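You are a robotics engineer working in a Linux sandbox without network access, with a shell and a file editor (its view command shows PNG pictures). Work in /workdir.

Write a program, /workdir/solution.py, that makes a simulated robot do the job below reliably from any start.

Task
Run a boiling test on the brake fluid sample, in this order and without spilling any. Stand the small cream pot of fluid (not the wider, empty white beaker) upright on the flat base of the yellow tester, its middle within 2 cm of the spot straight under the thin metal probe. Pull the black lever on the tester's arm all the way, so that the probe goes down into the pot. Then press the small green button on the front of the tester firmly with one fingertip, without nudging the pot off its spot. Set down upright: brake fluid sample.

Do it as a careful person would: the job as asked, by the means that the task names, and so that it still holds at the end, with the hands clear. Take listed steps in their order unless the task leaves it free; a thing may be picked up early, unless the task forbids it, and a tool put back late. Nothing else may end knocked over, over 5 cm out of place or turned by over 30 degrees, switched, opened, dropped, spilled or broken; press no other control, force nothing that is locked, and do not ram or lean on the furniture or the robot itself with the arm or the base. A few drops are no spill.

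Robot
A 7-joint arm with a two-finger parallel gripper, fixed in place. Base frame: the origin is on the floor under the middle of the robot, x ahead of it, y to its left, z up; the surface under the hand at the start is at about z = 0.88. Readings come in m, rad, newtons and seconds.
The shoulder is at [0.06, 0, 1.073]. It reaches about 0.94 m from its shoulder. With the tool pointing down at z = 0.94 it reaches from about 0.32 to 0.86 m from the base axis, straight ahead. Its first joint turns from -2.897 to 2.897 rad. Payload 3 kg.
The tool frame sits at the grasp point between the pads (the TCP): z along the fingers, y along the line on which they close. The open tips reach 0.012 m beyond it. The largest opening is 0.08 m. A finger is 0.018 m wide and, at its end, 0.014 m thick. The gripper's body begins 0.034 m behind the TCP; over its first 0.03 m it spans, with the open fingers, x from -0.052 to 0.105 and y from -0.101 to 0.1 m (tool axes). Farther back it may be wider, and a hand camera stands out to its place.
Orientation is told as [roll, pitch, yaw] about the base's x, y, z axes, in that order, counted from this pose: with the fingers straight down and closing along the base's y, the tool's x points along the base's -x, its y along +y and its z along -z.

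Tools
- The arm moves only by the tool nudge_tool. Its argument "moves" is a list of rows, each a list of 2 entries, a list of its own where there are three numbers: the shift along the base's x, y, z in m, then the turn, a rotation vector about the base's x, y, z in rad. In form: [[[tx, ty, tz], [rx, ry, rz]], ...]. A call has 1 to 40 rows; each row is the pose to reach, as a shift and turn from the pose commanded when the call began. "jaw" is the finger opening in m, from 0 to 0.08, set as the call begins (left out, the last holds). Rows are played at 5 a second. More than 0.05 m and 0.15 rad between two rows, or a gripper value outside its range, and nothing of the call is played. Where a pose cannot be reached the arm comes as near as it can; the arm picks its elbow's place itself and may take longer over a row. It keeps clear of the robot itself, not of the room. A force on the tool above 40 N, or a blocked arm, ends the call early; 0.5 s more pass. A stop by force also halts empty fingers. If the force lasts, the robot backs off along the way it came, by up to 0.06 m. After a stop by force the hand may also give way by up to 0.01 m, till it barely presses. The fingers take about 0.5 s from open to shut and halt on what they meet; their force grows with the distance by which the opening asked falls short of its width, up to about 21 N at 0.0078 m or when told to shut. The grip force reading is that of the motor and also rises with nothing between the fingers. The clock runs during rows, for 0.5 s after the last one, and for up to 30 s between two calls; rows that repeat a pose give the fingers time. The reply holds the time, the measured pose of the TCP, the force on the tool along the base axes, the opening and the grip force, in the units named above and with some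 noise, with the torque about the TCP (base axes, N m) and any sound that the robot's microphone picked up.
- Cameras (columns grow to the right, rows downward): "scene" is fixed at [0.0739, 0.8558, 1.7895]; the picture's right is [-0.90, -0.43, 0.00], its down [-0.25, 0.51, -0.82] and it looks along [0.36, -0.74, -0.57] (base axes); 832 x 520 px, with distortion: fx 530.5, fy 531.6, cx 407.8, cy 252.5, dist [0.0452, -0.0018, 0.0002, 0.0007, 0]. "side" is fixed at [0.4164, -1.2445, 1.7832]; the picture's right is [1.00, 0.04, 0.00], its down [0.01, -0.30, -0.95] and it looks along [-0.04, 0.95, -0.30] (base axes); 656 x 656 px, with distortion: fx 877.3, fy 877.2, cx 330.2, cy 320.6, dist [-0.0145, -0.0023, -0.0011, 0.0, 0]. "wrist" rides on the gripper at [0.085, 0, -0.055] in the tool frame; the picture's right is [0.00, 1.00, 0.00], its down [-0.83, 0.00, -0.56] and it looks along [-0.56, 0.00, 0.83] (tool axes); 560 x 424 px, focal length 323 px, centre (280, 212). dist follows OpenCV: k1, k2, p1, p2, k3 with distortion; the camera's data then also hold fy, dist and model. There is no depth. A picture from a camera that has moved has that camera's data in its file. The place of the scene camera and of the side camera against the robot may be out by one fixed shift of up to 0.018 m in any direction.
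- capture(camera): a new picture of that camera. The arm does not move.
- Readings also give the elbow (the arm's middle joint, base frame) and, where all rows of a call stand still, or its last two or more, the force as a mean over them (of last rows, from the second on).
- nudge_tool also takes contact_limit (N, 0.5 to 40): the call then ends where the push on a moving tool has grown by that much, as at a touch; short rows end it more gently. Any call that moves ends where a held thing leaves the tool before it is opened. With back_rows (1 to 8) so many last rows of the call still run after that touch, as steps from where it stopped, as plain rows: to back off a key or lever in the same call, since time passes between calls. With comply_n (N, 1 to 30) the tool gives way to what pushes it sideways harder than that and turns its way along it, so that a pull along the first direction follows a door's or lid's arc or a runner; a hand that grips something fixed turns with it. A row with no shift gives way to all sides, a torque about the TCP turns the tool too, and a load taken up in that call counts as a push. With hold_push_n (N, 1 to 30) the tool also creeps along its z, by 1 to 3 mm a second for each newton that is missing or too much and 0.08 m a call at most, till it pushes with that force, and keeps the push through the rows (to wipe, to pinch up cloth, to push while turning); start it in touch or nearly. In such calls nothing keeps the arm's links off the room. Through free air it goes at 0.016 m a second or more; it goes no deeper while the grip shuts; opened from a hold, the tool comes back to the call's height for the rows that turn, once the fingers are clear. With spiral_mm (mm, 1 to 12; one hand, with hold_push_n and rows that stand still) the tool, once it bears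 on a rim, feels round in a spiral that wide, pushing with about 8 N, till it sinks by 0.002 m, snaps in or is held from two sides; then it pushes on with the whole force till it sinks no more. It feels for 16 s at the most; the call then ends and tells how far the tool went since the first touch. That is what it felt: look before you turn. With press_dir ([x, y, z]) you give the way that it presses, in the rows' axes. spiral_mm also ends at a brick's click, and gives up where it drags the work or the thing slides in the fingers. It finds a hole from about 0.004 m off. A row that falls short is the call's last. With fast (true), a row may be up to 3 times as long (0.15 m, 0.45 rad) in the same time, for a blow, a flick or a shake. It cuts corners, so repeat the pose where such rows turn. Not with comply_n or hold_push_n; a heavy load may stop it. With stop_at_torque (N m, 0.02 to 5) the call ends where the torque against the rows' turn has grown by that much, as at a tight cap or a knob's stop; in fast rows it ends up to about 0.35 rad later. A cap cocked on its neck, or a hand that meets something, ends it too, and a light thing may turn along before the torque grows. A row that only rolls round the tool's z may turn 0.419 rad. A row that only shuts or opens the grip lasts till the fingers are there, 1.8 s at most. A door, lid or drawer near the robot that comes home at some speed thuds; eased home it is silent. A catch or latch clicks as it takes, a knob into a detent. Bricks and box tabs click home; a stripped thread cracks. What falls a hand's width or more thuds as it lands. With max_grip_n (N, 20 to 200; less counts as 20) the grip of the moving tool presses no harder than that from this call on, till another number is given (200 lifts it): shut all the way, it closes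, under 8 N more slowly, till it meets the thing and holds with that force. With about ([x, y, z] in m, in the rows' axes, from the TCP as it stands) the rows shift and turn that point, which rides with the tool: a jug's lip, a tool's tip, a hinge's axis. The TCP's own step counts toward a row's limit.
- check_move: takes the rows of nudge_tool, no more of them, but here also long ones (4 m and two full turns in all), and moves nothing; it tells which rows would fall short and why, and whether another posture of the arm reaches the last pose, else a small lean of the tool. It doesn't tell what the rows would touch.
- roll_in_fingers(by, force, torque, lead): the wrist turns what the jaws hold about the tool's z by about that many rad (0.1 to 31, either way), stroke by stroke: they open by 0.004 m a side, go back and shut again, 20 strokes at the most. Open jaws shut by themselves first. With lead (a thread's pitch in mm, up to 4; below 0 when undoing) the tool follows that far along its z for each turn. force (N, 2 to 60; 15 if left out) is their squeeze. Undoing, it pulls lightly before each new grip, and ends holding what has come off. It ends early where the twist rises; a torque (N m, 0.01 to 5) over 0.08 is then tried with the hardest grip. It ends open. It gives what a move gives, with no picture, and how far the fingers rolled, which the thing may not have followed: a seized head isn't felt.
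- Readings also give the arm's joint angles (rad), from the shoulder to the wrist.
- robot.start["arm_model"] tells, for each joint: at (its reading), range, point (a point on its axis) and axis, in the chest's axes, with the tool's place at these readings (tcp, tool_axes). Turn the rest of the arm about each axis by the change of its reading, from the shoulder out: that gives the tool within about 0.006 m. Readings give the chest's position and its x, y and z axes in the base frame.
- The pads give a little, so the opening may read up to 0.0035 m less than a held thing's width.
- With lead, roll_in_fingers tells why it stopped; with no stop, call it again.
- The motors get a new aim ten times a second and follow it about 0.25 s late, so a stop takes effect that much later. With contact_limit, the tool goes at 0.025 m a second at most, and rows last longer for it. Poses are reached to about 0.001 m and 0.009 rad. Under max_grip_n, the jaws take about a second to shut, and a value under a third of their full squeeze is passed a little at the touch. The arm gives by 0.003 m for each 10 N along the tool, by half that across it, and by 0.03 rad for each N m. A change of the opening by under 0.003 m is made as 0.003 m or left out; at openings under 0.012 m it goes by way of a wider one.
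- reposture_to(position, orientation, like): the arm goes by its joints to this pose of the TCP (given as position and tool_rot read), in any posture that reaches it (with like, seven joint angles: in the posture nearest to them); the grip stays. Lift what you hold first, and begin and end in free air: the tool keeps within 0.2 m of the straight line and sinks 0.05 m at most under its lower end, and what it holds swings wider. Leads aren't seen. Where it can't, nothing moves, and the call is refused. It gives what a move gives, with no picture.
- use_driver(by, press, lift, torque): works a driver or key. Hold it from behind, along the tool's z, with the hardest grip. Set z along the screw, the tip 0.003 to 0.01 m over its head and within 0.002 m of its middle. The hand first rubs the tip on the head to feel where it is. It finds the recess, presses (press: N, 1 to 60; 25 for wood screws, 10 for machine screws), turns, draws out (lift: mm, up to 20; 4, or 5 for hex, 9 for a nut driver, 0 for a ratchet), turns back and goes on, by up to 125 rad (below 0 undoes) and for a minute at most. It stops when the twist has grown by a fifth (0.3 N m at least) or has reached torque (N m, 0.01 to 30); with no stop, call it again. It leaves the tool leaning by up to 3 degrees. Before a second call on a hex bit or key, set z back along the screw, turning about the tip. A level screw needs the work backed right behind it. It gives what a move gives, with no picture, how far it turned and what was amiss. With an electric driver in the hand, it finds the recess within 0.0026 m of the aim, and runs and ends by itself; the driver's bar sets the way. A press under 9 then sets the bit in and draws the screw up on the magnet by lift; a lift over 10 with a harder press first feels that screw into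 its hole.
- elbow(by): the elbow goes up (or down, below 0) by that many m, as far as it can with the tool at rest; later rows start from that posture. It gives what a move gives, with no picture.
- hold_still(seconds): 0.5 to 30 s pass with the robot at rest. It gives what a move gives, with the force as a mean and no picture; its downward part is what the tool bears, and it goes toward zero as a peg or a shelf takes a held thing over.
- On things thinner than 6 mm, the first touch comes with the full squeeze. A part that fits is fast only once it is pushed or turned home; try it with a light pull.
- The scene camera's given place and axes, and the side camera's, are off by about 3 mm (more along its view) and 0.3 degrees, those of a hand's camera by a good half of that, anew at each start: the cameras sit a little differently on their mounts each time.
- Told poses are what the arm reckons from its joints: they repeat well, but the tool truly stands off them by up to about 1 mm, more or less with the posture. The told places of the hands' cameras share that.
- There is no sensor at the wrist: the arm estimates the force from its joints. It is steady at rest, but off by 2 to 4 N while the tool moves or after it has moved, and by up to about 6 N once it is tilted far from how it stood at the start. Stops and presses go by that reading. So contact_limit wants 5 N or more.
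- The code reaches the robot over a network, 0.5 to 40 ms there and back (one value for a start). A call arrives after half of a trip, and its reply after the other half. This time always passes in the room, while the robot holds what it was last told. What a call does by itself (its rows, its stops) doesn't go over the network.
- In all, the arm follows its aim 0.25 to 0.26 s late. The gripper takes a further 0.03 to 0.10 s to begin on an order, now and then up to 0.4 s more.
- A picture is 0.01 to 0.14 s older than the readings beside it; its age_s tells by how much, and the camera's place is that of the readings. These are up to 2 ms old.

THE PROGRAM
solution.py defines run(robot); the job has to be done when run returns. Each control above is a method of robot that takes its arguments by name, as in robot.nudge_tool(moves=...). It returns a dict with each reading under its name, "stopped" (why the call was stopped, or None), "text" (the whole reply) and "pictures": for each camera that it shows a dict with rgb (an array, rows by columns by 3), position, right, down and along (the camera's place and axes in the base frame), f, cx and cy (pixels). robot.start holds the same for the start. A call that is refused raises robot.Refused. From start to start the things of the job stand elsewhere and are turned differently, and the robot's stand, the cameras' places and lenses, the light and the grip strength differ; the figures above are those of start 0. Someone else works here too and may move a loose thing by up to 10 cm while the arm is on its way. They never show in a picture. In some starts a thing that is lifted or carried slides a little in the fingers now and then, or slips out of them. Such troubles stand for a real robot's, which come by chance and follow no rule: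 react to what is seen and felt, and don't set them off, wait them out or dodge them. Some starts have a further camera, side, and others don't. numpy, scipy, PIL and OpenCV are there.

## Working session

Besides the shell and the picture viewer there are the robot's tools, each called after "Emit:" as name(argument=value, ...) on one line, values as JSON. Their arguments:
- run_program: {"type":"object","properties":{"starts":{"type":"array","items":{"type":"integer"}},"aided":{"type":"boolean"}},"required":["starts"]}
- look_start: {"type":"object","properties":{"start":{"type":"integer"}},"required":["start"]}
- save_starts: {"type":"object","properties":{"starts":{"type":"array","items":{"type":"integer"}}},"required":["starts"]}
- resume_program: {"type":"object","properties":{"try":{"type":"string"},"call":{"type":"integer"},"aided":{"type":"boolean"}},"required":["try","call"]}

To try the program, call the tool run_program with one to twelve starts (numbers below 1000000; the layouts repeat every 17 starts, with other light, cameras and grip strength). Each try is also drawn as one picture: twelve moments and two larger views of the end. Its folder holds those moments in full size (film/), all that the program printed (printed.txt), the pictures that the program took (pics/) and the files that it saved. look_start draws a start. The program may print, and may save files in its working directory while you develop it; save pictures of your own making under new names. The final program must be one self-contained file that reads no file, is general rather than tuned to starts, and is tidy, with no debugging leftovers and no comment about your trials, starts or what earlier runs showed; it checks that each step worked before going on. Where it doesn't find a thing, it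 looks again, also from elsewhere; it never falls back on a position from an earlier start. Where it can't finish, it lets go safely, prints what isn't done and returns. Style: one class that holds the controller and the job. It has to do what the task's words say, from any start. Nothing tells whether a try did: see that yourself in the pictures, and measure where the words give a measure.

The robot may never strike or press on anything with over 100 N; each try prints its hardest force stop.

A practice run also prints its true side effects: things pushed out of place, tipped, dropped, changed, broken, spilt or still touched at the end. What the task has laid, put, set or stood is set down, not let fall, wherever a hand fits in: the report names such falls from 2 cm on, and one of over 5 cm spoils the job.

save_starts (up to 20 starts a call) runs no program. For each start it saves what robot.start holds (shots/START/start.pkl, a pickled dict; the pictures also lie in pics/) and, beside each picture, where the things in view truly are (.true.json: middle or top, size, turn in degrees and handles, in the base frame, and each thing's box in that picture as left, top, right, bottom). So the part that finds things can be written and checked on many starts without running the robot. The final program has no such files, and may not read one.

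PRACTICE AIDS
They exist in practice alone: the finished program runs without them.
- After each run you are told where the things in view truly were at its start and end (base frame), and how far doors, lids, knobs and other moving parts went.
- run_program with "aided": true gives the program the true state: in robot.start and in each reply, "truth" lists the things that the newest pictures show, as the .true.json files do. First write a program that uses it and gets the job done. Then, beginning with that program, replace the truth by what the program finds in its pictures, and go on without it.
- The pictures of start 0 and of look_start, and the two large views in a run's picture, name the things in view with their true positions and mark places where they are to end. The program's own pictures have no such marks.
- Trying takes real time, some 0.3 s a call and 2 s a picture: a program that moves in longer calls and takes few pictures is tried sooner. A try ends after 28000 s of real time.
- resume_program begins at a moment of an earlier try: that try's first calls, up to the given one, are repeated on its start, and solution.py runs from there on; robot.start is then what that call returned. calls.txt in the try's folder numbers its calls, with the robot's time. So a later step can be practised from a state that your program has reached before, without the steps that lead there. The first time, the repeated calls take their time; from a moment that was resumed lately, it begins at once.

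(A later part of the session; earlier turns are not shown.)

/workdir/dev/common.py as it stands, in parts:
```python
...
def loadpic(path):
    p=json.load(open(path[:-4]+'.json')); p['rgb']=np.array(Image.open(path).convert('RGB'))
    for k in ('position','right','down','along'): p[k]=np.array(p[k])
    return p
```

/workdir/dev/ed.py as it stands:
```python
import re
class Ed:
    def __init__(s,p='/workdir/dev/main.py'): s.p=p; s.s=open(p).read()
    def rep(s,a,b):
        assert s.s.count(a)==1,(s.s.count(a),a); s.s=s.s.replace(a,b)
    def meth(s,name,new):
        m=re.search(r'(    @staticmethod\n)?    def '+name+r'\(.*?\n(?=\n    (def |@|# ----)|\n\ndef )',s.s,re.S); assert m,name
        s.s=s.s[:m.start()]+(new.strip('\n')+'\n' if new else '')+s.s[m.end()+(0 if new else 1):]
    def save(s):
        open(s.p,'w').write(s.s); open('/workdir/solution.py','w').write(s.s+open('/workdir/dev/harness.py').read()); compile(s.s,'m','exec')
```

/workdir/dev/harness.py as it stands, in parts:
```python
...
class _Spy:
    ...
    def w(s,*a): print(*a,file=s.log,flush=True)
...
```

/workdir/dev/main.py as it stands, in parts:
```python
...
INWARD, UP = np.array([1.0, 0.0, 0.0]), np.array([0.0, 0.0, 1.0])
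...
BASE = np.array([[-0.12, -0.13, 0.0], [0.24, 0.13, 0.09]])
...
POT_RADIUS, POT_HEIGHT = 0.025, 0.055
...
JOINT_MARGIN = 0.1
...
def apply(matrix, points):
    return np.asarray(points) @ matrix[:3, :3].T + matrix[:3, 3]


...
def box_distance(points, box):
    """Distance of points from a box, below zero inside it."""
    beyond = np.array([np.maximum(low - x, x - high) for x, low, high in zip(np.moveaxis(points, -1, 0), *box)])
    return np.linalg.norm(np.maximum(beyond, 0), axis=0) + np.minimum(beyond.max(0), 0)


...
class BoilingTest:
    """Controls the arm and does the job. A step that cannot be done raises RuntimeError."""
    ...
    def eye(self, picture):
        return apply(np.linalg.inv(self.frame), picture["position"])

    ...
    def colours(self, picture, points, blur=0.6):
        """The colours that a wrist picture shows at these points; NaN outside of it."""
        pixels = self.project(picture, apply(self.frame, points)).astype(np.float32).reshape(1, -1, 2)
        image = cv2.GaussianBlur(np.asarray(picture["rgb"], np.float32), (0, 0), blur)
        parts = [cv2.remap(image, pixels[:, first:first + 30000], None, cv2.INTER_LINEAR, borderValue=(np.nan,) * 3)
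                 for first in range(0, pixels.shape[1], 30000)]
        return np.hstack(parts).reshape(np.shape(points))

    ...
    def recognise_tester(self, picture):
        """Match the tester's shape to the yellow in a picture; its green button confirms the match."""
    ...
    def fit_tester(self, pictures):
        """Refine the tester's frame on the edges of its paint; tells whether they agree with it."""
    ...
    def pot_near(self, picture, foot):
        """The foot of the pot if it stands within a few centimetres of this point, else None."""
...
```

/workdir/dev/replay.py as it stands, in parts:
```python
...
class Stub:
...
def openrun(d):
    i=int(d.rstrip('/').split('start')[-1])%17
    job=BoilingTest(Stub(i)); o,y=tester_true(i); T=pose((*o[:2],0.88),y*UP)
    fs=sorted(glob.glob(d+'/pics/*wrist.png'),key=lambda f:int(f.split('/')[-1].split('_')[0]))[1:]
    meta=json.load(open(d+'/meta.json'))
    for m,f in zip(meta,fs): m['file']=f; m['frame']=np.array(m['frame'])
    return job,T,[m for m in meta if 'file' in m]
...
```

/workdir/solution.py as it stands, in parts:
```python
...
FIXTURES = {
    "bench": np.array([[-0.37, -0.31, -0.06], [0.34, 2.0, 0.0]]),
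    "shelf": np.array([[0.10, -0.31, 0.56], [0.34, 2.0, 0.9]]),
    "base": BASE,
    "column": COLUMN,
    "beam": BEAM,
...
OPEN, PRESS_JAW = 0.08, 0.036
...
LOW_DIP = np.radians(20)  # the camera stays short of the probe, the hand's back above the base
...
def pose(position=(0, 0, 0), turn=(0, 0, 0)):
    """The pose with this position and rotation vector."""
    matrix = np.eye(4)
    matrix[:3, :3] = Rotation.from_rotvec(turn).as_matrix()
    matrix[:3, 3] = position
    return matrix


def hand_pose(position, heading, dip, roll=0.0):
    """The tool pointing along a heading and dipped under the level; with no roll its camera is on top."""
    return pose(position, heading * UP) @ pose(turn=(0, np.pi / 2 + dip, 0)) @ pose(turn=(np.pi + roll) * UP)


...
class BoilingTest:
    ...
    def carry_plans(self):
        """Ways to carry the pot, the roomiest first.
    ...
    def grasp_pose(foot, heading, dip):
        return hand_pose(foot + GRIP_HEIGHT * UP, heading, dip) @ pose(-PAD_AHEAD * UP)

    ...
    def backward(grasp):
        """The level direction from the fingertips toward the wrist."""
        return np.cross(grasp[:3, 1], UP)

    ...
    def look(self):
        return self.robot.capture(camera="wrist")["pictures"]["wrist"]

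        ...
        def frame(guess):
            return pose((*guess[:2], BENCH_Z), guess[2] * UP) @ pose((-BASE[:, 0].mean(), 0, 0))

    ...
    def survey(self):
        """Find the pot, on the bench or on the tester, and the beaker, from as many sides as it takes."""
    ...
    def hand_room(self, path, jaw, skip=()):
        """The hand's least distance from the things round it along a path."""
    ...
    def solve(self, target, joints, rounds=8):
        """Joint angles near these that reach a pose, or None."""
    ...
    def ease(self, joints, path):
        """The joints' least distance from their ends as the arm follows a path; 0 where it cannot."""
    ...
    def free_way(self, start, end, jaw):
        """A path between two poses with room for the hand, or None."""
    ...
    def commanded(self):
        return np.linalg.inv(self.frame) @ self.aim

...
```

View /tmp/m.png

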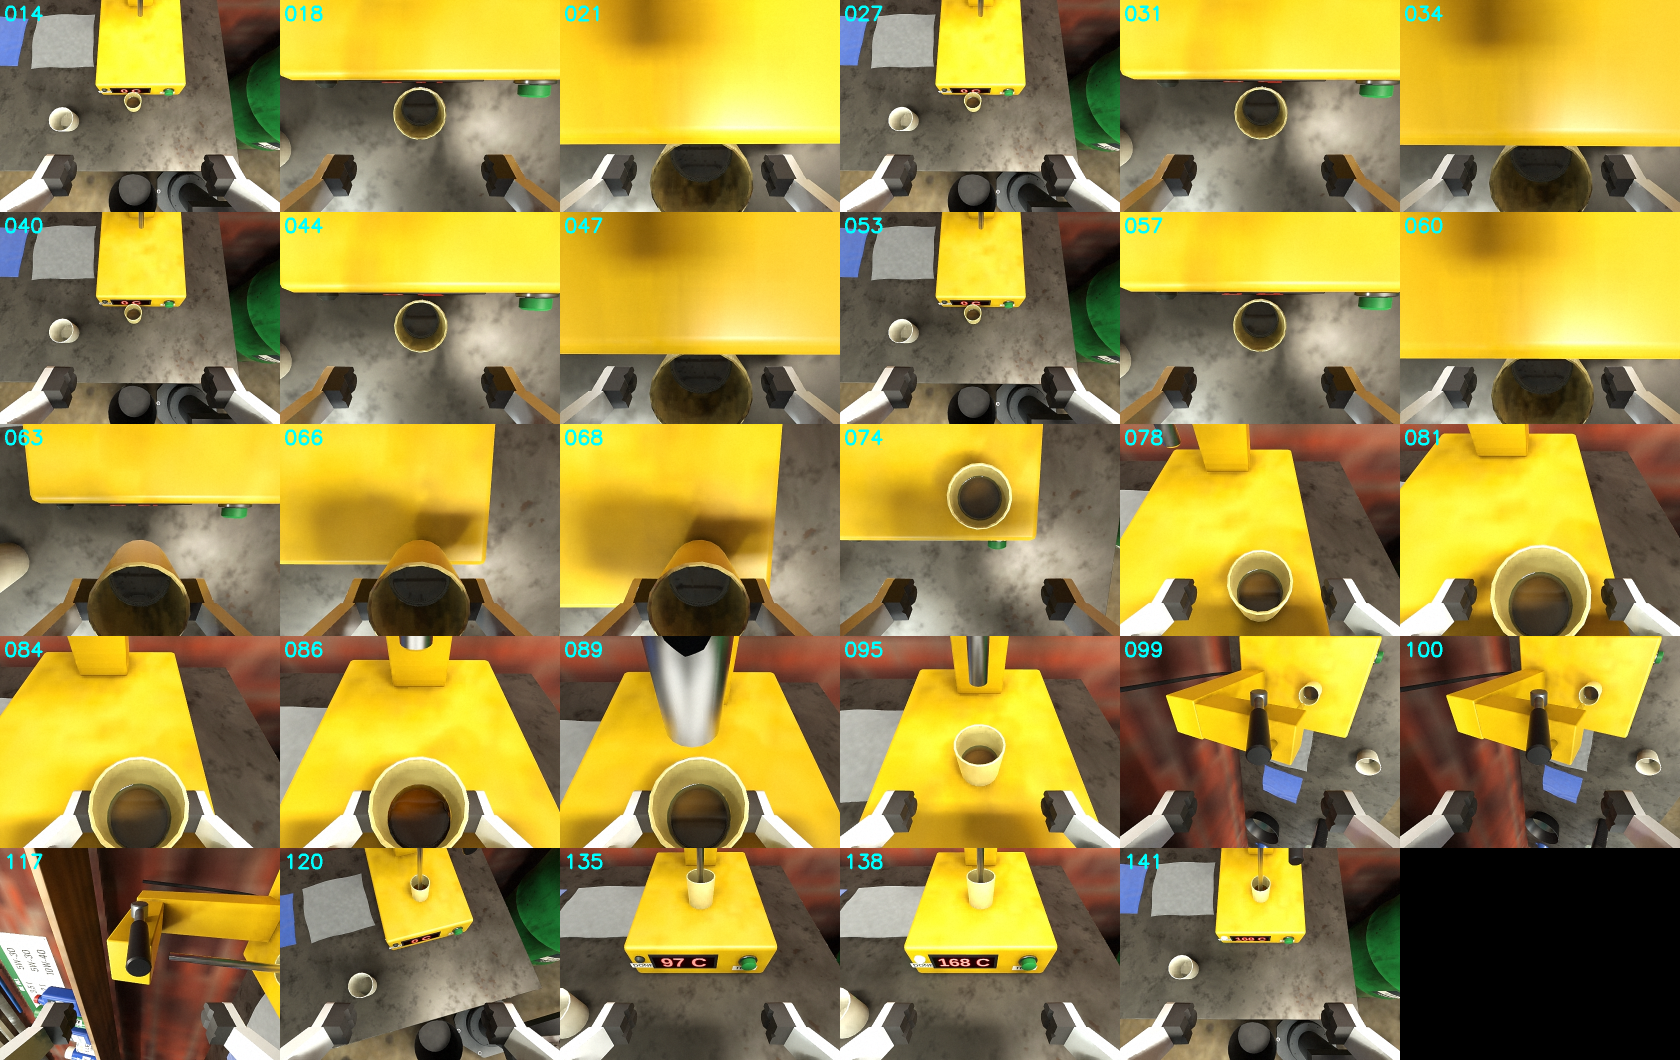

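```bash
cd /workdir && cat > /tmp/r.py <<'E'
import sys; sys.path.insert(0,'/workdir/dev')
from replay import *
import re
d='/workdir/runs/019_start340007/pics/'
fs=sorted(glob.glob(d+'*wrist.png'),key=lambda f:int(f.split('/')[-1].split('_')[0]))
P=[loadpic(f) for f in fs]
j=BoilingTest(Stub(7)); print(j.recognise_tester(P[1]),j.fit_tester(P[2:4]))
import main; oc=main.climb; pk=[]
def cl(*a,**k):
    r=oc(*a,**k); pk.append(r); return r
main.climb=cl
a=np.arange(32)*np.pi/16; C=np.column_stack([np.cos(a),np.sin(a),0*a])
def vis(j,p,foot):
    rim=foot+POT_HEIGHT*UP+(POT_RADIUS+0.002)*C
    s=np.linspace(j.eye(p),rim,50)
    return ((box_distance(s,BASE).min(0)>0)&np.isfinite(j.colours(p,rim)[:,0])).mean()
foot=np.array([-0.153,0.024,0])
for k in (5,6,8,9,11,12,14,15):
    pk.clear(); r=j.pot_near(P[k],foot); b=max(pk,key=lambda x:x[0]); print(fs[k][-13:],r,round(b[0],2),b[1],'vis',vis(j,P[k],foot))
    if k in(5,8,11,14): foot=r
out=[]
for d in sorted(glob.glob('/workdir/runs/01[3567]_*')):
    j,T,M=openrun(d)
    for m in M:
        if 'pot_gone' in m['who'] and 'brake fluid sample pot' in m['truth']:
            j.frame=m['frame']; p=loadpic(m['file']); c=apply(np.linalg.inv(T),m['truth']['brake fluid sample pot']['centre']); c[2]=0.09*(c[2]>0.07)
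            pk.clear(); r=j.pot_near(p,c); out.append((m['who'].split('<')[-1],round(vis(j,p,c),2),round(float(max(x[0] for x in pk)),2),None if r is None else round(np.linalg.norm(r-c)*1000)))
for w in('pick_pot','pull_lever'): print(w,' '.join('%s/%s/%s'%o[1:] for o in sorted((o for o in out if o[0]==w),key=lambda o:o[1])))
E
python /tmp/r.py; grep -h -B1 "look<view_from<survey" runs/01[0-5]_start{7,24,41}/log.txt | grep nudge | head -8 | cut -c1-220
```

```text
True True
018_wrist.png [-0.153  0.024  0.   ] 1.0 [-0.153   0.024   0.055   0.0253] vis 1.0
021_wrist.png None 0.49 [-0.1512  0.0238  0.055   0.0249] vis 0.4375
031_wrist.png [-0.1537  0.0238  0.    ] 1.0 [-0.1537  0.0238  0.055   0.0251] vis 1.0
034_wrist.png None 0.43 [-0.151   0.0232  0.055   0.0246] vis 0.4375
044_wrist.png [-0.1537  0.0238  0.    ] 1.0 [-0.1537  0.0238  0.055   0.0253] vis 1.0
047_wrist.png None 0.46 [-0.152   0.023   0.055   0.0246] vis 0.4375
057_wrist.png [-0.1532  0.024   0.    ] 1.0 [-0.1532  0.024   0.055   0.0251] vis 1.0
060_wrist.png [-0.1557  0.0238  0.    ] 0.58 [-0.1557  0.0238  0.055   0.0273] vis 0.4375
pick_pot 0.0/0.08/None 0.0/0.09/None 0.69/0.74/1 0.72/0.78/2 0.72/0.91/3 0.72/0.9/3 0.72/0.88/1 0.72/0.88/1 0.72/0.91/1 0.72/0.92/1 0.72/0.88/1 0.75/0.96/5 0.78/1.0/1 0.78/0.99/1 0.78/1.0/1 0.78/1.0/1 0.78/1.0/1 0.78/1.0/1 0.78/1.0/2 0.78/1.0/1 0.78/1.0/1 0.78/1.0/4 0.78/1.0/5 0.78/1.0/0 0.78/1.0/1 0.78/0.99/1 0.78/1.0/1 0.78/1.0/1 0.78/1.0/4 0.78/1.0/1 0.78/1.0/1 0.78/1.0/1 0.78/1.0/1 0.78/1.0/1 0.78/1.0/1 0.78/1.0/1 0.81/0.97/5 0.81/1.0/1 0.84/1.0/2 0.84/1.0/1 0.84/1.0/2 0.84/1.0/1 0.84/1.0/1 0.84/1.0/0 0.84/1.0/2 0.84/1.0/5 0.84/1.0/4 0.84/1.0/2 0.84/1.0/2 0.84/1.0/1 0.84/1.0/1 0.84/1.0/1 0.84/1.0/1 0.88/1.0/2 0.88/0.99/2 0.91/1.0/4
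pull_lever 0.0/0.0/None 0.0/0.0/None 0.0/0.0/None 1.0/0.98/3 1.0/0.97/2 1.0/0.96/6 1.0/0.95/3 1.0/0.98/5 1.0/0.97/5 1.0/0.96/1 1.0/0.96/5 1.0/0.95/4 1.0/0.95/7 1.0/0.98/3 1.0/0.97/6 1.0/0.97/4 1.0/0.96/0 1.0/0.99/1 1.0/0.81/3 1.0/0.96/5 1.0/0.98/5 1.0/0.98/4 1.0/0.99/2 1.0/0.96/5 1.0/0.98/1 1.0/0.98/2 1.0/0.97/4
16.9 nudge travel<approach<_ap 12 {'jaw': 0.08} p [-0.287, -0.076, 0.42] F [-1.9, -2.3, -2.7] w 0.0801 q [-0.63, -0.91, -0.21, 2.52, -0.71, 0.84, -2.36] pot [-0.153, 0.023, 0.028] 0
82.6 nudge travel<approach<_ap 17 {'jaw': 0.08} p [-0.2988, 0.0013, 0.4202] F [-3.2, -1.0, -0.8] w 0.0801 q [-0.77, -0.67, 0.09, 2.35, -0.69, 0.99, -2.0] pot [0.001, 0.001, 0.117] 0 lev 74.5
114.8 nudge travel<approach<_ap 11 {'jaw': 0.08} p [-0.2886, 0.0786, 0.4204] F [-3.8, -0.9, -3.0] w 0.0799 q [-1.0, -0.38, 0.42, 2.04, -0.68, 1.22, -1.73] pot [0.001, 0.001, 0.117] 0 lev 74.5
15.3 nudge travel<approach<view_from 12 {'jaw': 0.08} p [-0.3003, 0.0013, 0.42] F [-0.9, -0.8, -3.2] w 0.0801 q [-0.12, -0.71, -0.33, 2.31, -1.03, 1.27, -1.78] pot [-0.153, 0.023, 0.028] 0
80.8 nudge travel<approach<view_from 17 {'jaw': 0.08} p [-0.2994, 0.0009, 0.42] F [-1.2, -1.8, -4.2] w 0.0794 q [-0.36, -0.67, -0.18, 2.32, -0.92, 1.16, -1.85] pot [0.001, -0.001, 0.117] 0 lev 74.5
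15.4 nudge travel<approach<view_from 12 {'jaw': 0.08} p [-0.2978, 0.0003, 0.4204] F [0.1, -1.7, -0.1] w 0.0802 q [-0.33, -0.68, -0.21, 2.32, -0.93, 1.16, -1.85] pot [-0.153, 0.023, 0.028] 0
78.3 nudge travel<approach<view_from 17 {'jaw': 0.08} p [-0.2979, 0.0003, 0.4196] F [0.2, -1.2, 0.8] w 0.0802 q [-0.49, -0.67, -0.1, 2.34, -0.85, 1.08, -1.9] pot [0.0, 0.001, 0.117] 0 lev 74.5
```

```bash
cd /workdir && python - <<'E'
import sys; sys.path.insert(0,'/workdir/dev')
from ed import Ed
e=Ed()
e.rep("INWARD, UP = np.array([1.0, 0.0, 0.0]), np.array([0.0, 0.0, 1.0])\n","INWARD, UP = np.array([1.0, 0.0, 0.0]), np.array([0.0, 0.0, 1.0])\nCIRCLE = np.array([(np.cos(angle), np.sin(angle), 0.0) for angle in np.arange(32) * np.pi / 16])\n")
e.rep("""        angles = np.arange(32) * np.pi / 16
        circle = np.column_stack([np.cos(angles), np.sin(angles), np.zeros_like(angles)])
""","")
e.rep("spokes=circle)","spokes=CIRCLE)"); e.rep("circle[::2]","CIRCLE[::2]")
e.meth('pot_gone','''
    def pot_gone(self, foot, tolerance):
        """Whether a pot at this point would show most of its rim to the camera, and it is not there."""
        picture = self.look()
        rim = foot + POT_HEIGHT * UP + (POT_RADIUS + 0.002) * CIRCLE
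        hidden = box_distance(np.linspace(self.eye(picture), rim, 50), BASE).min(0) < 0
        if np.mean(hidden | np.isnan(self.colours(picture, rim)[:, 0])) > 1 / 3:
            return False
        seen = self.pot_near(picture, foot)
        return seen is None or np.linalg.norm(seen - foot) > tolerance
''')
e.save()
E
cp dev/main_v3.py solution.py
cat > /tmp/e.py <<'E'
import sys; sys.path.insert(0,'/workdir/dev')
from replay import *
for run in ('019_start340007','014_start58','018_start1707'):
    d='/workdir/runs/%s/pics/'%run
    fs=sorted(glob.glob(d+'*wrist.png'),key=lambda f:int(f.split('/')[-1].split('_')[0]))
    P=[loadpic(f) for f in fs[:5]]
    j=BoilingTest(Stub(7)); j.recognise_tester(P[1]); j.fit_tester(P[2:4]); j.view_from=lambda *a:P[4]; j.survey(); print(run,j.pot,j.beaker)
    j.aim=j.frame@hand_pose((-0.3,0,0.42),0,np.radians(42)); q=j.solve(j.commanded(),np.array([-0.2,-0.7,-0.28,2.31,-1,1.2,-1.8]))
    plans=j.carry_plans(); seen=set()
    for det,path in plans:
        g=det[1]; key=(round(np.degrees(np.arcsin(-g[2,2]))),round(np.degrees(np.arctan2(g[1,2],g[0,2])),1))
        if key in seen: continue
        seen.add(key); way=j.free_way(j.commanded(),path[0],OPEN)
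        print('  ',key,'room',round(j.hand_room(path[:2],OPEN,('pot','bench')),4),'way',bool(way),'ease',way and round(j.ease(q,way+path[1:]),2))
        if len(seen)>4: break
    g=j.grasp_pose(j.pot,0,LOW_DIP); h=pose(0.08*UP+0.02*j.backward(g))@g
    print('  low0',{n:round(j.hand_room([h,g],OPEN,[k for k in list(FIXTURES)+['pot','beaker','lever'] if k!=n]),4) for n in('base','panel','button','beaker')})
E
python /tmp/e.py | sed 's/np.float64//g'
```

```text
019_start340007 [-0.1533  0.023   0.    ] [-0.2113  0.2289  0.    ]
   (20, (0.0)) room 0.0167 way True ease 0.51
   (20, (-7.5)) room 0.0098 way True ease 0.53
   (20, (7.5)) room 0.0098 way True ease 0.49
   (65, (0.0)) room 0.0163 way True ease 0.65
   (50, (0.0)) room 0.0156 way True ease 0.59
  low0 {'base': (0.0217), 'panel': (0.0167), 'button': (0.0405), 'beaker': (0.0644)}
014_start58 [-0.1545  0.024   0.    ] [-0.212   0.2304  0.    ]
   (20, (0.0)) room 0.018 way True ease 0.51
   (20, (-7.5)) room 0.011 way True ease 0.54
   (20, (7.5)) room 0.011 way True ease 0.49
   (65, (0.0)) room 0.0175 way True ease 0.65
   (50, (0.0)) room 0.0168 way True ease 0.59
  low0 {'base': (0.023), 'panel': (0.018), 'button': (0.0416), 'beaker': (0.0649)}
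018_start1707 [-0.1535  0.0236  0.    ] [-0.2108  0.2304  0.    ]
   (20, (0.0)) room 0.017 way True ease 0.51
   (20, (-7.5)) room 0.01 way True ease 0.54
   (20, (7.5)) room 0.01 way True ease 0.49
   (65, (0.0)) room 0.0165 way True ease 0.65
   (50, (0.0)) room 0.0158 way True ease 0.6
  low0 {'base': (0.022), 'panel': (0.017), 'button': (0.041), 'beaker': (0.0654)}
```

```bash
cd /workdir && cat > dev/force4.py <<'E'

_oe=BoilingTest.ease
def _ease(s,joints,path):
    r=_oe(s,joints,path)
    if r<=JOINT_MARGIN: s.robot.w('   ease',round(r,2),np.round(joints,3).tolist())
    return r
BoilingTest.ease=_ease
BoilingTest.pull_lever=BoilingTest.start_test=lambda s: None
E
cat dev/main.py dev/harness.py dev/force4.py > solution.py
```

```text
(no output)
```

Emit:
run_program(starts=[340007,58], aided=true)

```text
start 340007: the program ran to its end; ended at 73 s after 45 calls; force stops 0; side effects: none; picture: runs/020_start340007/film.png
truly, at the start (base frame, m): brake fluid sample pot middle [0.373, -0.477, 0.908], turned 69.0 degrees; brake fluid tester seat top [0.35, -0.63, 0.97], turned -180.0 degrees; brake fluid tester probe lever middle [0.298, -0.641, 1.288], turned to 0.0 degrees (shut 0.0, open 75.0); brake fluid tester start button middle [0.265, -0.5, 0.935], slid to -0.0 (shut 0.0, open 0.004)
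truly, at the end (base frame, m): brake fluid sample pot middle [0.35, -0.631, 0.998], turned 68.0 degrees; brake fluid tester seat top [0.35, -0.63, 0.97], turned -180.0 degrees; brake fluid tester probe lever middle [0.298, -0.641, 1.288], turned to 0.0 degrees (shut 0.0, open 75.0); brake fluid tester start button middle [0.265, -0.5, 0.935], slid to -0.0 (shut 0.0, open 0.004); brake fluid tester probe middle [0.35, -0.63, 1.197], slid to 0.0 (shut 0.0, open 0.122); sample beaker middle [0.579, -0.42, 0.91], turned -90.0 degrees; oil absorbent mat middle [0.632, -0.722, 0.881], its own corners [[0.514, -0.615, 0.881], [0.524, -0.833, 0.881], [0.744, -0.824, 0.881], [0.734, -0.607, 0.882]], 100% lying open
truly, parts that move: brake fluid tester probe lever turns from 0 (shut) to 75 (open) degrees: 0 at the start, 0 to 0 on the way, 0 at the end; brake fluid tester start button slides from 0 (shut) to 4 (open) mm: -0 at the start, -0 to -0 on the way, -0 at the end; brake fluid tester probe slides from 0 (shut) to 122 (open) mm: 0 at the start, 0 to 0 on the way, 0 at the end
Done: the pot stands under the lowered probe and the test has run.
{'pick_pot': 2}

start 58: the program ran to its end; ended at 72 s after 45 calls; force stops 0; side effects: none; picture: runs/020_start58/film.png
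truly, at the start (base frame, m): brake fluid sample pot middle [0.373, -0.477, 0.908], turned 68.0 degrees; brake fluid tester seat top [0.35, -0.63, 0.97], turned 180.0 degrees; brake fluid tester probe lever middle [0.298, -0.641, 1.288], turned to 0.0 degrees (shut 0.0, open 75.0); brake fluid tester start button middle [0.265, -0.5, 0.935], slid to -0.0 (shut 0.0, open 0.004)
truly, at the end (base frame, m): brake fluid sample pot middle [0.35, -0.63, 0.998], turned 69.0 degrees; brake fluid tester seat top [0.35, -0.63, 0.97], turned 180.0 degrees; brake fluid tester probe lever middle [0.298, -0.641, 1.288], turned to 0.0 degrees (shut 0.0, open 75.0); brake fluid tester start button middle [0.265, -0.5, 0.935], slid to -0.0 (shut 0.0, open 0.004); brake fluid tester probe middle [0.35, -0.63, 1.197], slid to 0.0 (shut 0.0, open 0.122); sample beaker middle [0.579, -0.42, 0.91], turned -90.0 degrees; oil absorbent mat middle [0.632, -0.722, 0.881], its own corners [[0.514, -0.615, 0.881], [0.523, -0.833, 0.881], [0.743, -0.824, 0.881], [0.733, -0.607, 0.882]], 100% lying open
truly, parts that move: brake fluid tester probe lever turns from 0 (shut) to 75 (open) degrees: 0 at the start, 0 to 0 on the way, 0 at the end; brake fluid tester start button slides from 0 (shut) to 4 (open) mm: -0 at the start, -0 to -0 on the way, -0 at the end; brake fluid tester probe slides from 0 (shut) to 122 (open) mm: 0 at the start, 0 to 0 on the way, 0 at the end
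Done: the pot stands under the lowered probe and the test has run.
{'pick_pot': 2}
```

```bash
cd /workdir && cp dev/main_v3.py solution.py; for f in runs/020*/log.txt; do sed 's/ F \[[^]]*\]//; s/ pot \[.*//' $f | grep -vE "capture|rim " | uniq -c | head -14 | cut -c1-190; done
```

```text
      1 4.8 nudge swing_to<find_tester 21 {} p [-0.328, -0.2008, 0.5999] w 0.08 q [-1.58, -0.54, 0.13, 1.53, 0.14, 1.96, -0.28]
      1   fit True [-0.001  -0.0007] 0.11
      1 11.0 nudge travel<approach<view_from 26 {'jaw': 0.08} p [-0.281, -0.0016, 0.2401] w 0.08 q [-1.43, -0.68, 0.65, 2.72, -1.54, 0.44, -0.97]
      1 13.3 nudge travel<approach<view_from 8 {'jaw': 0.08} p [-0.1263, -0.0014, 0.1999] w 0.08 q [-1.56, -0.11, 0.49, 2.34, -1.3, 0.35, -1.49]
      1   fit True [-0.001  0.001] 0.17
      1 16.4 nudge travel<approach<view_from 12 {'jaw': 0.08} p [-0.3009, -0.0003, 0.4198] w 0.08 q [-1.1, -0.73, 0.32, 2.38, -0.45, 0.87, -2.17]
      1    survey None
      5    ease 0.0 [-1.098, -0.73, 0.319, 2.382, -0.454, 0.874, -2.173]
      1    ease 0.04 [-1.098, -0.73, 0.319, 2.382, -0.454, 0.874, -2.173]
      3    ease 0.0 [-1.098, -0.73, 0.319, 2.382, -0.454, 0.874, -2.173]
      1 22.9 nudge travel<approach<seat_pot 13 {'jaw': 0.08} p [-0.1758, 0.0231, 0.125] w 0.08 q [-1.16, -0.02, 0.21, 2.38, -0.55, 0.48, -2.07]
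      1    beaker_moved False
      1 28.7 nudge pick_pot<seat_pot 18 {'contact_limit': 6} p [-0.156, 0.0245, 0.0453] w 0.08 q [-1.21, 0.2, 0.21, 2.33, -0.84, 0.36, -1.83]
      1 30.3 nudge grip<pick_pot<seat_pot 4 {'jaw': 0.0} p [-0.1558, 0.0243, 0.0448] w 0.0477 q [-1.21, 0.2, 0.2, 2.33, -0.84, 0.35, -1.83]
      1 4.2 nudge swing_to<find_tester 18 {} p [-0.3281, -0.2018, 0.6006] w 0.0801 q [-1.69, -0.56, 0.17, 1.53, 0.18, 1.96, -0.33]
      1   fit True [0.0009 0.0002] -0.17
      1 10.4 nudge travel<approach<view_from 26 {'jaw': 0.08} p [-0.2789, 0.0014, 0.2394] w 0.0801 q [-1.58, -0.75, 0.76, 2.71, -1.46, 0.34, -1.0]
      1 12.6 nudge travel<approach<view_from 8 {'jaw': 0.08} p [-0.1234, 0.0006, 0.1997] w 0.0801 q [-1.75, -0.11, 0.68, 2.33, -1.27, 0.34, -1.5]
      1   fit True [ 0.0005 -0.0011] -0.04
      1 15.6 nudge travel<approach<view_from 12 {'jaw': 0.08} p [-0.3001, -0.001, 0.4196] w 0.0801 q [-1.16, -0.74, 0.36, 2.38, -0.4, 0.86, -2.21]
      1    survey None
      9    ease 0.0 [-1.164, -0.744, 0.365, 2.384, -0.396, 0.859, -2.211]
      1 22.1 nudge travel<approach<seat_pot 13 {'jaw': 0.08} p [-0.1746, 0.0229, 0.1245] w 0.0801 q [-1.27, -0.02, 0.32, 2.38, -0.55, 0.48, -2.06]
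      1    beaker_moved False
      1 27.8 nudge pick_pot<seat_pot 18 {'contact_limit': 6} p [-0.153, 0.0214, 0.0445] w 0.0801 q [-1.24, 0.2, 0.23, 2.32, -0.85, 0.36, -1.82]
      1 29.5 nudge grip<pick_pot<seat_pot 4 {'jaw': 0.0} p [-0.1531, 0.0216, 0.0445] w 0.0479 q [-1.24, 0.2, 0.23, 2.32, -0.85, 0.36, -1.83]
      1    pick_pot True
      1 32.0 nudge carry_pot<seat_pot 10 {} p [-0.1748, 0.0231, 0.1595] w 0.0479 q [-1.22, -0.08, 0.28, 2.36, -0.45, 0.56, -2.15]
```

```bash
cd /workdir && cp dev/main.py solution.py && cp dev/main.py dev/main_v4.py && awk 'length>120' solution.py; tail -4 solution.py; md5sum solution.py dev/main.py
```

```text
def run(robot):
    BoilingTest(robot).run()
f53ca155218a2dd91af2edd7b710d4d7  solution.py
f53ca155218a2dd91af2edd7b710d4d7  dev/main.py
```

Emit:
run_program(starts=[51000,51001,51002,51003,51004,51005,51006,51007,51008,51009,51010,51011], aided=false)

```text
start 51000: the program ran to its end; ended at 111 s after 67 calls; force stops 0; side effects: none; picture: runs/021_start51000/film.png
truly, at the start (base frame, m): brake fluid sample pot middle [0.37, 0.343, 0.908], turned 70.0 degrees; brake fluid tester seat top [0.58, 0.35, 0.97], turned -90.0 degrees; brake fluid tester probe lever middle [0.591, 0.298, 1.288], turned to 0.0 degrees (shut 0.0, open 75.0); brake fluid tester start button middle [0.45, 0.265, 0.935], slid to -0.0 (shut 0.0, open 0.004)
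truly, at the end (base frame, m): brake fluid sample pot middle [0.581, 0.351, 0.997], turned 70.0 degrees; brake fluid tester seat top [0.58, 0.35, 0.97], turned -90.0 degrees; brake fluid tester probe lever middle [0.557, 0.298, 1.217], turned to 74.5 degrees (shut 0.0, open 75.0); brake fluid tester start button middle [0.45, 0.265, 0.935], slid to -0.0 (shut 0.0, open 0.004); brake fluid tester probe middle [0.58, 0.35, 1.076], slid to 0.1213 (shut 0.0, open 0.122)
truly, parts that move: brake fluid tester probe lever turns from 0 (shut) to 75 (open) degrees: 0 at the start, 0 to 74.5 on the way, 74.5 at the end; brake fluid tester start button slides from 0 (shut) to 4 (open) mm: -0 at the start, -0 to 4 on the way, -0 at the end; brake fluid tester probe slides from 0 (shut) to 122 (open) mm: 0 at the start, 0 to 121.3 on the way, 121.3 at the end
Done: the pot stands under the lowered probe and the test has run.

start 51001: the program ran to its end; ended at 140 s after 81 calls; force stops 0; side effects: none; picture: runs/021_start51001/film.png
truly, at the start (base frame, m): brake fluid sample pot middle [0.666, -0.452, 0.908], turned -58.0 degrees; brake fluid tester seat top [0.45, -0.63, 0.97], turned -180.0 degrees; brake fluid tester probe lever middle [0.398, -0.641, 1.288], turned to 0.0 degrees (shut 0.0, open 75.0); brake fluid tester start button middle [0.365, -0.5, 0.935], slid to -0.0 (shut 0.0, open 0.004)
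truly, at the end (base frame, m): brake fluid sample pot middle [0.451, -0.632, 0.997], turned -68.0 degrees; brake fluid tester seat top [0.45, -0.63, 0.97], turned -180.0 degrees; brake fluid tester probe lever middle [0.398, -0.607, 1.217], turned to 74.5 degrees (shut 0.0, open 75.0); brake fluid tester start button middle [0.365, -0.5, 0.935], slid to -0.0 (shut 0.0, open 0.004); brake fluid tester probe middle [0.45, -0.63, 1.076], slid to 0.1213 (shut 0.0, open 0.122)
truly, parts that move: brake fluid tester probe lever turns from 0 (shut) to 75 (open) degrees: 0 at the start, 0 to 74.6 on the way, 74.5 at the end; brake fluid tester start button slides from 0 (shut) to 4 (open) mm: -0 at the start, -0 to 4 on the way, -0 at the end; brake fluid tester probe slides from 0 (shut) to 122 (open) mm: 0 at the start, 0 to 121.3 on the way, 121.3 at the end
Done: the pot stands under the lowered probe and the test has run.

start 51002: the program ran to its end; ended at 111 s after 66 calls; force stops 0; side effects: none; picture: runs/021_start51002/film.png
truly, at the start (base frame, m): brake fluid sample pot middle [0.439, 0.454, 0.908], turned -11.0 degrees; brake fluid tester seat top [0.63, 0.45, 0.97], turned -90.0 degrees; brake fluid tester probe lever middle [0.641, 0.398, 1.288], turned to 0.0 degrees (shut 0.0, open 75.0); brake fluid tester start button middle [0.5, 0.365, 0.935], slid to -0.0 (shut 0.0, open 0.004)
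truly, at the end (base frame, m): brake fluid sample pot middle [0.632, 0.45, 0.997], turned -11.0 degrees; brake fluid tester seat top [0.63, 0.45, 0.97], turned -90.0 degrees; brake fluid tester probe lever middle [0.607, 0.398, 1.217], turned to 74.5 degrees (shut 0.0, open 75.0); brake fluid tester start button middle [0.5, 0.365, 0.935], slid to -0.0 (shut 0.0, open 0.004); brake fluid tester probe middle [0.63, 0.45, 1.076], slid to 0.1213 (shut 0.0, open 0.122)
truly, parts that move: brake fluid tester probe lever turns from 0 (shut) to 75 (open) degrees: 0 at the start, 0 to 74.6 on the way, 74.5 at the end; brake fluid tester start button slides from 0 (shut) to 4 (open) mm: -0 at the start, -0 to 4 on the way, -0 at the end; brake fluid tester probe slides from 0 (shut) to 122 (open) mm: 0 at the start, 0 to 121.3 on the way, 121.3 at the end
Done: the pot stands under the lowered probe and the test has run.

start 51003: the program ran to its end; ended at 113 s after 67 calls; force stops 0; side effects: none; picture: runs/021_start51003/film.png
truly, at the start (base frame, m): brake fluid sample pot middle [0.38, 0.517, 0.908], turned 27.0 degrees; brake fluid tester seat top [0.63, 0.35, 0.97], turned -90.0 degrees; brake fluid tester probe lever middle [0.641, 0.298, 1.288], turned to 0.0 degrees (shut 0.0, open 75.0); brake fluid tester start button middle [0.5, 0.265, 0.935], slid to -0.0 (shut 0.0, open 0.004)
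truly, at the end (base frame, m): brake fluid sample pot middle [0.629, 0.35, 0.997], turned 26.0 degrees; brake fluid tester seat top [0.63, 0.35, 0.97], turned -90.0 degrees; brake fluid tester probe lever middle [0.607, 0.298, 1.217], turned to 74.5 degrees (shut 0.0, open 75.0); brake fluid tester start button middle [0.5, 0.265, 0.935], slid to -0.0 (shut 0.0, open 0.004); brake fluid tester probe middle [0.63, 0.35, 1.076], slid to 0.1213 (shut 0.0, open 0.122)
truly, parts that move: brake fluid tester probe lever turns from 0 (shut) to 75 (open) degrees: 0 at the start, 0 to 74.5 on the way, 74.5 at the end; brake fluid tester start button slides from 0 (shut) to 4 (open) mm: -0 at the start, -0 to 4 on the way, -0 at the end; brake fluid tester probe slides from 0 (shut) to 122 (open) mm: 0 at the start, 0 to 121.3 on the way, 121.3 at the end
Done: the pot stands under the lowered probe and the test has run.

start 51004: the program ran to its end; ended at 114 s after 68 calls; force stops 0; side effects: none; picture: runs/021_start51004/film.png
truly, at the start (base frame, m): brake fluid sample pot middle [0.479, 0.528, 0.908], turned 76.0 degrees; brake fluid tester seat top [0.63, 0.35, 0.97], turned -90.0 degrees; brake fluid tester probe lever middle [0.641, 0.298, 1.288], turned to 0.0 degrees (shut 0.0, open 75.0); brake fluid tester start button middle [0.5, 0.265, 0.935], slid to -0.0 (shut 0.0, open 0.004)
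truly, at the end (base frame, m): brake fluid sample pot middle [0.63, 0.35, 0.997], turned 75.0 degrees; brake fluid tester seat top [0.63, 0.35, 0.97], turned -90.0 degrees; brake fluid tester probe lever middle [0.607, 0.298, 1.217], turned to 74.5 degrees (shut 0.0, open 75.0); brake fluid tester start button middle [0.5, 0.265, 0.935], slid to -0.0 (shut 0.0, open 0.004); brake fluid tester probe middle [0.63, 0.35, 1.076], slid to 0.1213 (shut 0.0, open 0.122)
truly, parts that move: brake fluid tester probe lever turns from 0 (shut) to 75 (open) degrees: 0 at the start, 0 to 74.6 on the way, 74.5 at the end; brake fluid tester start button slides from 0 (shut) to 4 (open) mm: -0 at the start, -0 to 4 on the way, -0 at the end; brake fluid tester probe slides from 0 (shut) to 122 (open) mm: 0 at the start, 0 to 121.3 on the way, 121.3 at the end
Done: the pot stands under the lowered probe and the test has run.

start 51005: the program ran to its end; ended at 115 s after 67 calls; force stops 0; side effects: none; picture: runs/021_start51005/film.png
truly, at the start (base frame, m): brake fluid sample pot middle [0.56, 0.007, 0.908], turned 8.0 degrees; brake fluid tester seat top [0.728, -0.163, 0.97], turned -135.0 degrees; brake fluid tester probe lever middle [0.699, -0.207, 1.288], turned to 0.0 degrees (shut 0.0, open 75.0); brake fluid tester start button middle [0.576, -0.131, 0.935], slid to -0.0 (shut 0.0, open 0.004)
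truly, at the end (base frame, m): brake fluid sample pot middle [0.728, -0.163, 0.997], turned 10.0 degrees; brake fluid tester seat top [0.728, -0.163, 0.97], turned -135.0 degrees; brake fluid tester probe lever middle [0.675, -0.183, 1.217], turned to 74.5 degrees (shut 0.0, open 75.0); brake fluid tester start button middle [0.576, -0.131, 0.935], slid to -0.0 (shut 0.0, open 0.004); brake fluid tester probe middle [0.728, -0.163, 1.076], slid to 0.1213 (shut 0.0, open 0.122); sample beaker middle [0.716, 0.122, 0.91], turned -45.0 degrees
truly, parts that move: brake fluid tester probe lever turns from 0 (shut) to 75 (open) degrees: 0 at the start, 0 to 74.5 on the way, 74.5 at the end; brake fluid tester start button slides from 0 (shut) to 4 (open) mm: -0 at the start, -0 to 4 on the way, -0 at the end; brake fluid tester probe slides from 0 (shut) to 122 (open) mm: 0 at the start, 0 to 121.3 on the way, 121.3 at the end
Done: the pot stands under the lowered probe and the test has run.

start 51006: the program ran to its end; ended at 154 s after 91 calls; force stops 0; side effects: none; picture: runs/021_start51006/film.png
truly, at the start (base frame, m): brake fluid sample pot middle [0.406, 0.606, 0.908], turned 117.0 degrees; brake fluid tester seat top [0.58, 0.4, 0.97], turned -90.0 degrees; brake fluid tester probe lever middle [0.591, 0.348, 1.288], turned to 0.0 degrees (shut 0.0, open 75.0); brake fluid tester start button middle [0.45, 0.315, 0.935], slid to -0.0 (shut 0.0, open 0.004)
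truly, at the end (base frame, m): brake fluid sample pot middle [0.58, 0.401, 0.997], turned 115.0 degrees; brake fluid tester seat top [0.58, 0.4, 0.97], turned -90.0 degrees; brake fluid tester probe lever middle [0.557, 0.348, 1.217], turned to 74.5 degrees (shut 0.0, open 75.0); brake fluid tester start button middle [0.45, 0.315, 0.935], slid to -0.0 (shut 0.0, open 0.004); brake fluid tester probe middle [0.58, 0.4, 1.076], slid to 0.1213 (shut 0.0, open 0.122); sample beaker middle [0.37, 0.838, 0.91], turned 0.0 degrees
truly, parts that move: brake fluid tester probe lever turns from 0 (shut) to 75 (open) degrees: 0 at the start, 0 to 74.6 on the way, 74.5 at the end; brake fluid tester start button slides from 0 (shut) to 4 (open) mm: -0 at the start, -0 to 4 on the way, -0 at the end; brake fluid tester probe slides from 0 (shut) to 122 (open) mm: 0 at the start, 0 to 121.3 on the way, 121.3 at the end
Done: the pot stands under the lowered probe and the test has run.

start 51007: the program ran to its end; ended at 113 s after 69 calls; force stops 0; side effects: none; picture: runs/021_start51007/film.png
truly, at the start (base frame, m): brake fluid sample pot middle [0.373, -0.477, 0.908], turned 68.0 degrees; brake fluid tester seat top [0.35, -0.63, 0.97], turned 180.0 degrees; brake fluid tester probe lever middle [0.298, -0.641, 1.288], turned to 0.0 degrees (shut 0.0, open 75.0); brake fluid tester start button middle [0.265, -0.5, 0.935], slid to -0.0 (shut 0.0, open 0.004)
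truly, at the end (base frame, m): brake fluid sample pot middle [0.35, -0.632, 0.997], turned 68.0 degrees; brake fluid tester seat top [0.35, -0.63, 0.97], turned 180.0 degrees; brake fluid tester probe lever middle [0.298, -0.607, 1.217], turned to 74.5 degrees (shut 0.0, open 75.0); brake fluid tester start button middle [0.265, -0.5, 0.935], slid to -0.0 (shut 0.0, open 0.004); brake fluid tester probe middle [0.35, -0.63, 1.076], slid to 0.1213 (shut 0.0, open 0.122)
truly, parts that move: brake fluid tester probe lever turns from 0 (shut) to 75 (open) degrees: 0 at the start, 0 to 74.6 on the way, 74.5 at the end; brake fluid tester start button slides from 0 (shut) to 4 (open) mm: -0 at the start, -0 to 4 on the way, -0 at the end; brake fluid tester probe slides from 0 (shut) to 122 (open) mm: 0 at the start, 0 to 121.3 on the way, 121.3 at the end
Done: the pot stands under the lowered probe and the test has run.

start 51008: the program ran to its end; ended at 128 s after 75 calls; force stops 0; side effects: none; picture: runs/021_start51008/film.png
truly, at the start (base frame, m): brake fluid sample pot middle [0.477, 0.552, 0.908], turned 152.0 degrees; brake fluid tester seat top [0.73, 0.35, 0.97], turned -90.0 degrees; brake fluid tester probe lever middle [0.741, 0.298, 1.288], turned to 0.0 degrees (shut 0.0, open 75.0); brake fluid tester start button middle [0.6, 0.265, 0.935], slid to -0.0 (shut 0.0, open 0.004)
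truly, at the end (base frame, m): brake fluid sample pot middle [0.731, 0.35, 0.997], turned 156.0 degrees; brake fluid tester seat top [0.73, 0.35, 0.97], turned -90.0 degrees; brake fluid tester probe lever middle [0.707, 0.298, 1.217], turned to 74.5 degrees (shut 0.0, open 75.0); brake fluid tester start button middle [0.6, 0.265, 0.935], slid to -0.0 (shut 0.0, open 0.004); brake fluid tester probe middle [0.73, 0.35, 1.076], slid to 0.1213 (shut 0.0, open 0.122); sample beaker middle [0.52, 0.793, 0.91], turned 0.0 degrees
truly, parts that move: brake fluid tester probe lever turns from 0 (shut) to 75 (open) degrees: 0 at the start, 0 to 74.6 on the way, 74.5 at the end; brake fluid tester start button slides from 0 (shut) to 4 (open) mm: -0 at the start, -0 to 4 on the way, -0 at the end; brake fluid tester probe slides from 0 (shut) to 122 (open) mm: 0 at the start, 0 to 121.3 on the way, 121.3 at the end
Done: the pot stands under the lowered probe and the test has run.

start 51009: the program ran to its end; ended at 116 s after 69 calls; force stops 0; side effects: none; picture: runs/021_start51009/film.png
truly, at the start (base frame, m): brake fluid sample pot middle [0.475, 0.403, 0.908], turned 137.0 degrees; brake fluid tester seat top [0.63, 0.45, 0.97], turned -90.0 degrees; brake fluid tester probe lever middle [0.641, 0.398, 1.288], turned to 0.0 degrees (shut 0.0, open 75.0); brake fluid tester start button middle [0.5, 0.365, 0.935], slid to -0.0 (shut 0.0, open 0.004)
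truly, at the end (base frame, m): brake fluid sample pot middle [0.631, 0.451, 0.997], turned 145.0 degrees; brake fluid tester seat top [0.63, 0.45, 0.97], turned -90.0 degrees; brake fluid tester probe lever middle [0.607, 0.398, 1.217], turned to 74.5 degrees (shut 0.0, open 75.0); brake fluid tester start button middle [0.5, 0.365, 0.935], slid to -0.0 (shut 0.0, open 0.004); brake fluid tester probe middle [0.63, 0.45, 1.076], slid to 0.1212 (shut 0.0, open 0.122)
truly, parts that move: brake fluid tester probe lever turns from 0 (shut) to 75 (open) degrees: 0 at the start, 0 to 74.5 on the way, 74.5 at the end; brake fluid tester start button slides from 0 (shut) to 4 (open) mm: -0 at the start, -0 to 4 on the way, -0 at the end; brake fluid tester probe slides from 0 (shut) to 122 (open) mm: 0 at the start, 0 to 121.2 on the way, 121.2 at the end
Done: the pot stands under the lowered probe and the test has run.

start 51010: the program ran to its end; ended at 142 s after 79 calls; force stops 0; side effects: none; picture: runs/021_start51010/film.png
truly, at the start (base frame, m): brake fluid sample pot middle [0.392, 0.524, 0.908], turned -128.0 degrees; brake fluid tester seat top [0.58, 0.4, 0.97], turned -90.0 degrees; brake fluid tester probe lever middle [0.591, 0.348, 1.288], turned to 0.0 degrees (shut 0.0, open 75.0); brake fluid tester start button middle [0.45, 0.315, 0.935], slid to -0.0 (shut 0.0, open 0.004)
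truly, at the end (base frame, m): brake fluid sample pot middle [0.58, 0.4, 0.997], turned 156.0 degrees; brake fluid tester seat top [0.58, 0.4, 0.97], turned -90.0 degrees; brake fluid tester probe lever middle [0.557, 0.348, 1.217], turned to 74.5 degrees (shut 0.0, open 75.0); brake fluid tester start button middle [0.45, 0.315, 0.935], slid to -0.0 (shut 0.0, open 0.004); brake fluid tester probe middle [0.58, 0.4, 1.076], slid to 0.1213 (shut 0.0, open 0.122)
truly, parts that move: brake fluid tester probe lever turns from 0 (shut) to 75 (open) degrees: 0 at the start, 0 to 74.5 on the way, 74.5 at the end; brake fluid tester start button slides from 0 (shut) to 4 (open) mm: -0 at the start, -0 to 4 on the way, -0 at the end; brake fluid tester probe slides from 0 (shut) to 122 (open) mm: 0 at the start, 0 to 121.3 on the way, 121.3 at the end
Done: the pot stands under the lowered probe and the test has run.

start 51011: the program ran to its end; ended at 126 s after 76 calls; force stops 0; side effects: none; picture: runs/021_start51011/film.png
truly, at the start (base frame, m): brake fluid sample pot middle [0.327, 0.628, 0.908], turned -97.0 degrees; brake fluid tester seat top [0.58, 0.4, 0.97], turned -90.0 degrees; brake fluid tester probe lever middle [0.591, 0.348, 1.288], turned to 0.0 degrees (shut 0.0, open 75.0); brake fluid tester start button middle [0.45, 0.315, 0.935], slid to -0.0 (shut 0.0, open 0.004)
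truly, at the end (base frame, m): brake fluid sample pot middle [0.58, 0.401, 0.997], turned -98.0 degrees; brake fluid tester seat top [0.58, 0.4, 0.97], turned -90.0 degrees; brake fluid tester probe lever middle [0.557, 0.348, 1.217], turned to 74.5 degrees (shut 0.0, open 75.0); brake fluid tester start button middle [0.45, 0.315, 0.935], slid to -0.0 (shut 0.0, open 0.004); brake fluid tester probe middle [0.58, 0.4, 1.076], slid to 0.1212 (shut 0.0, open 0.122); sample beaker middle [0.37, 0.827, 0.91], turned 0.0 degrees
truly, parts that move: brake fluid tester probe lever turns from 0 (shut) to 75 (open) degrees: 0 at the start, 0 to 74.6 on the way, 74.5 at the end; brake fluid tester start button slides from 0 (shut) to 4 (open) mm: -0 at the start, -0 to 4 on the way, -0 at the end; brake fluid tester probe slides from 0 (shut) to 122 (open) mm: 0 at the start, 0 to 121.3 on the way, 121.2 at the end
Done: the pot stands under the lowered probe and the test has run.
```

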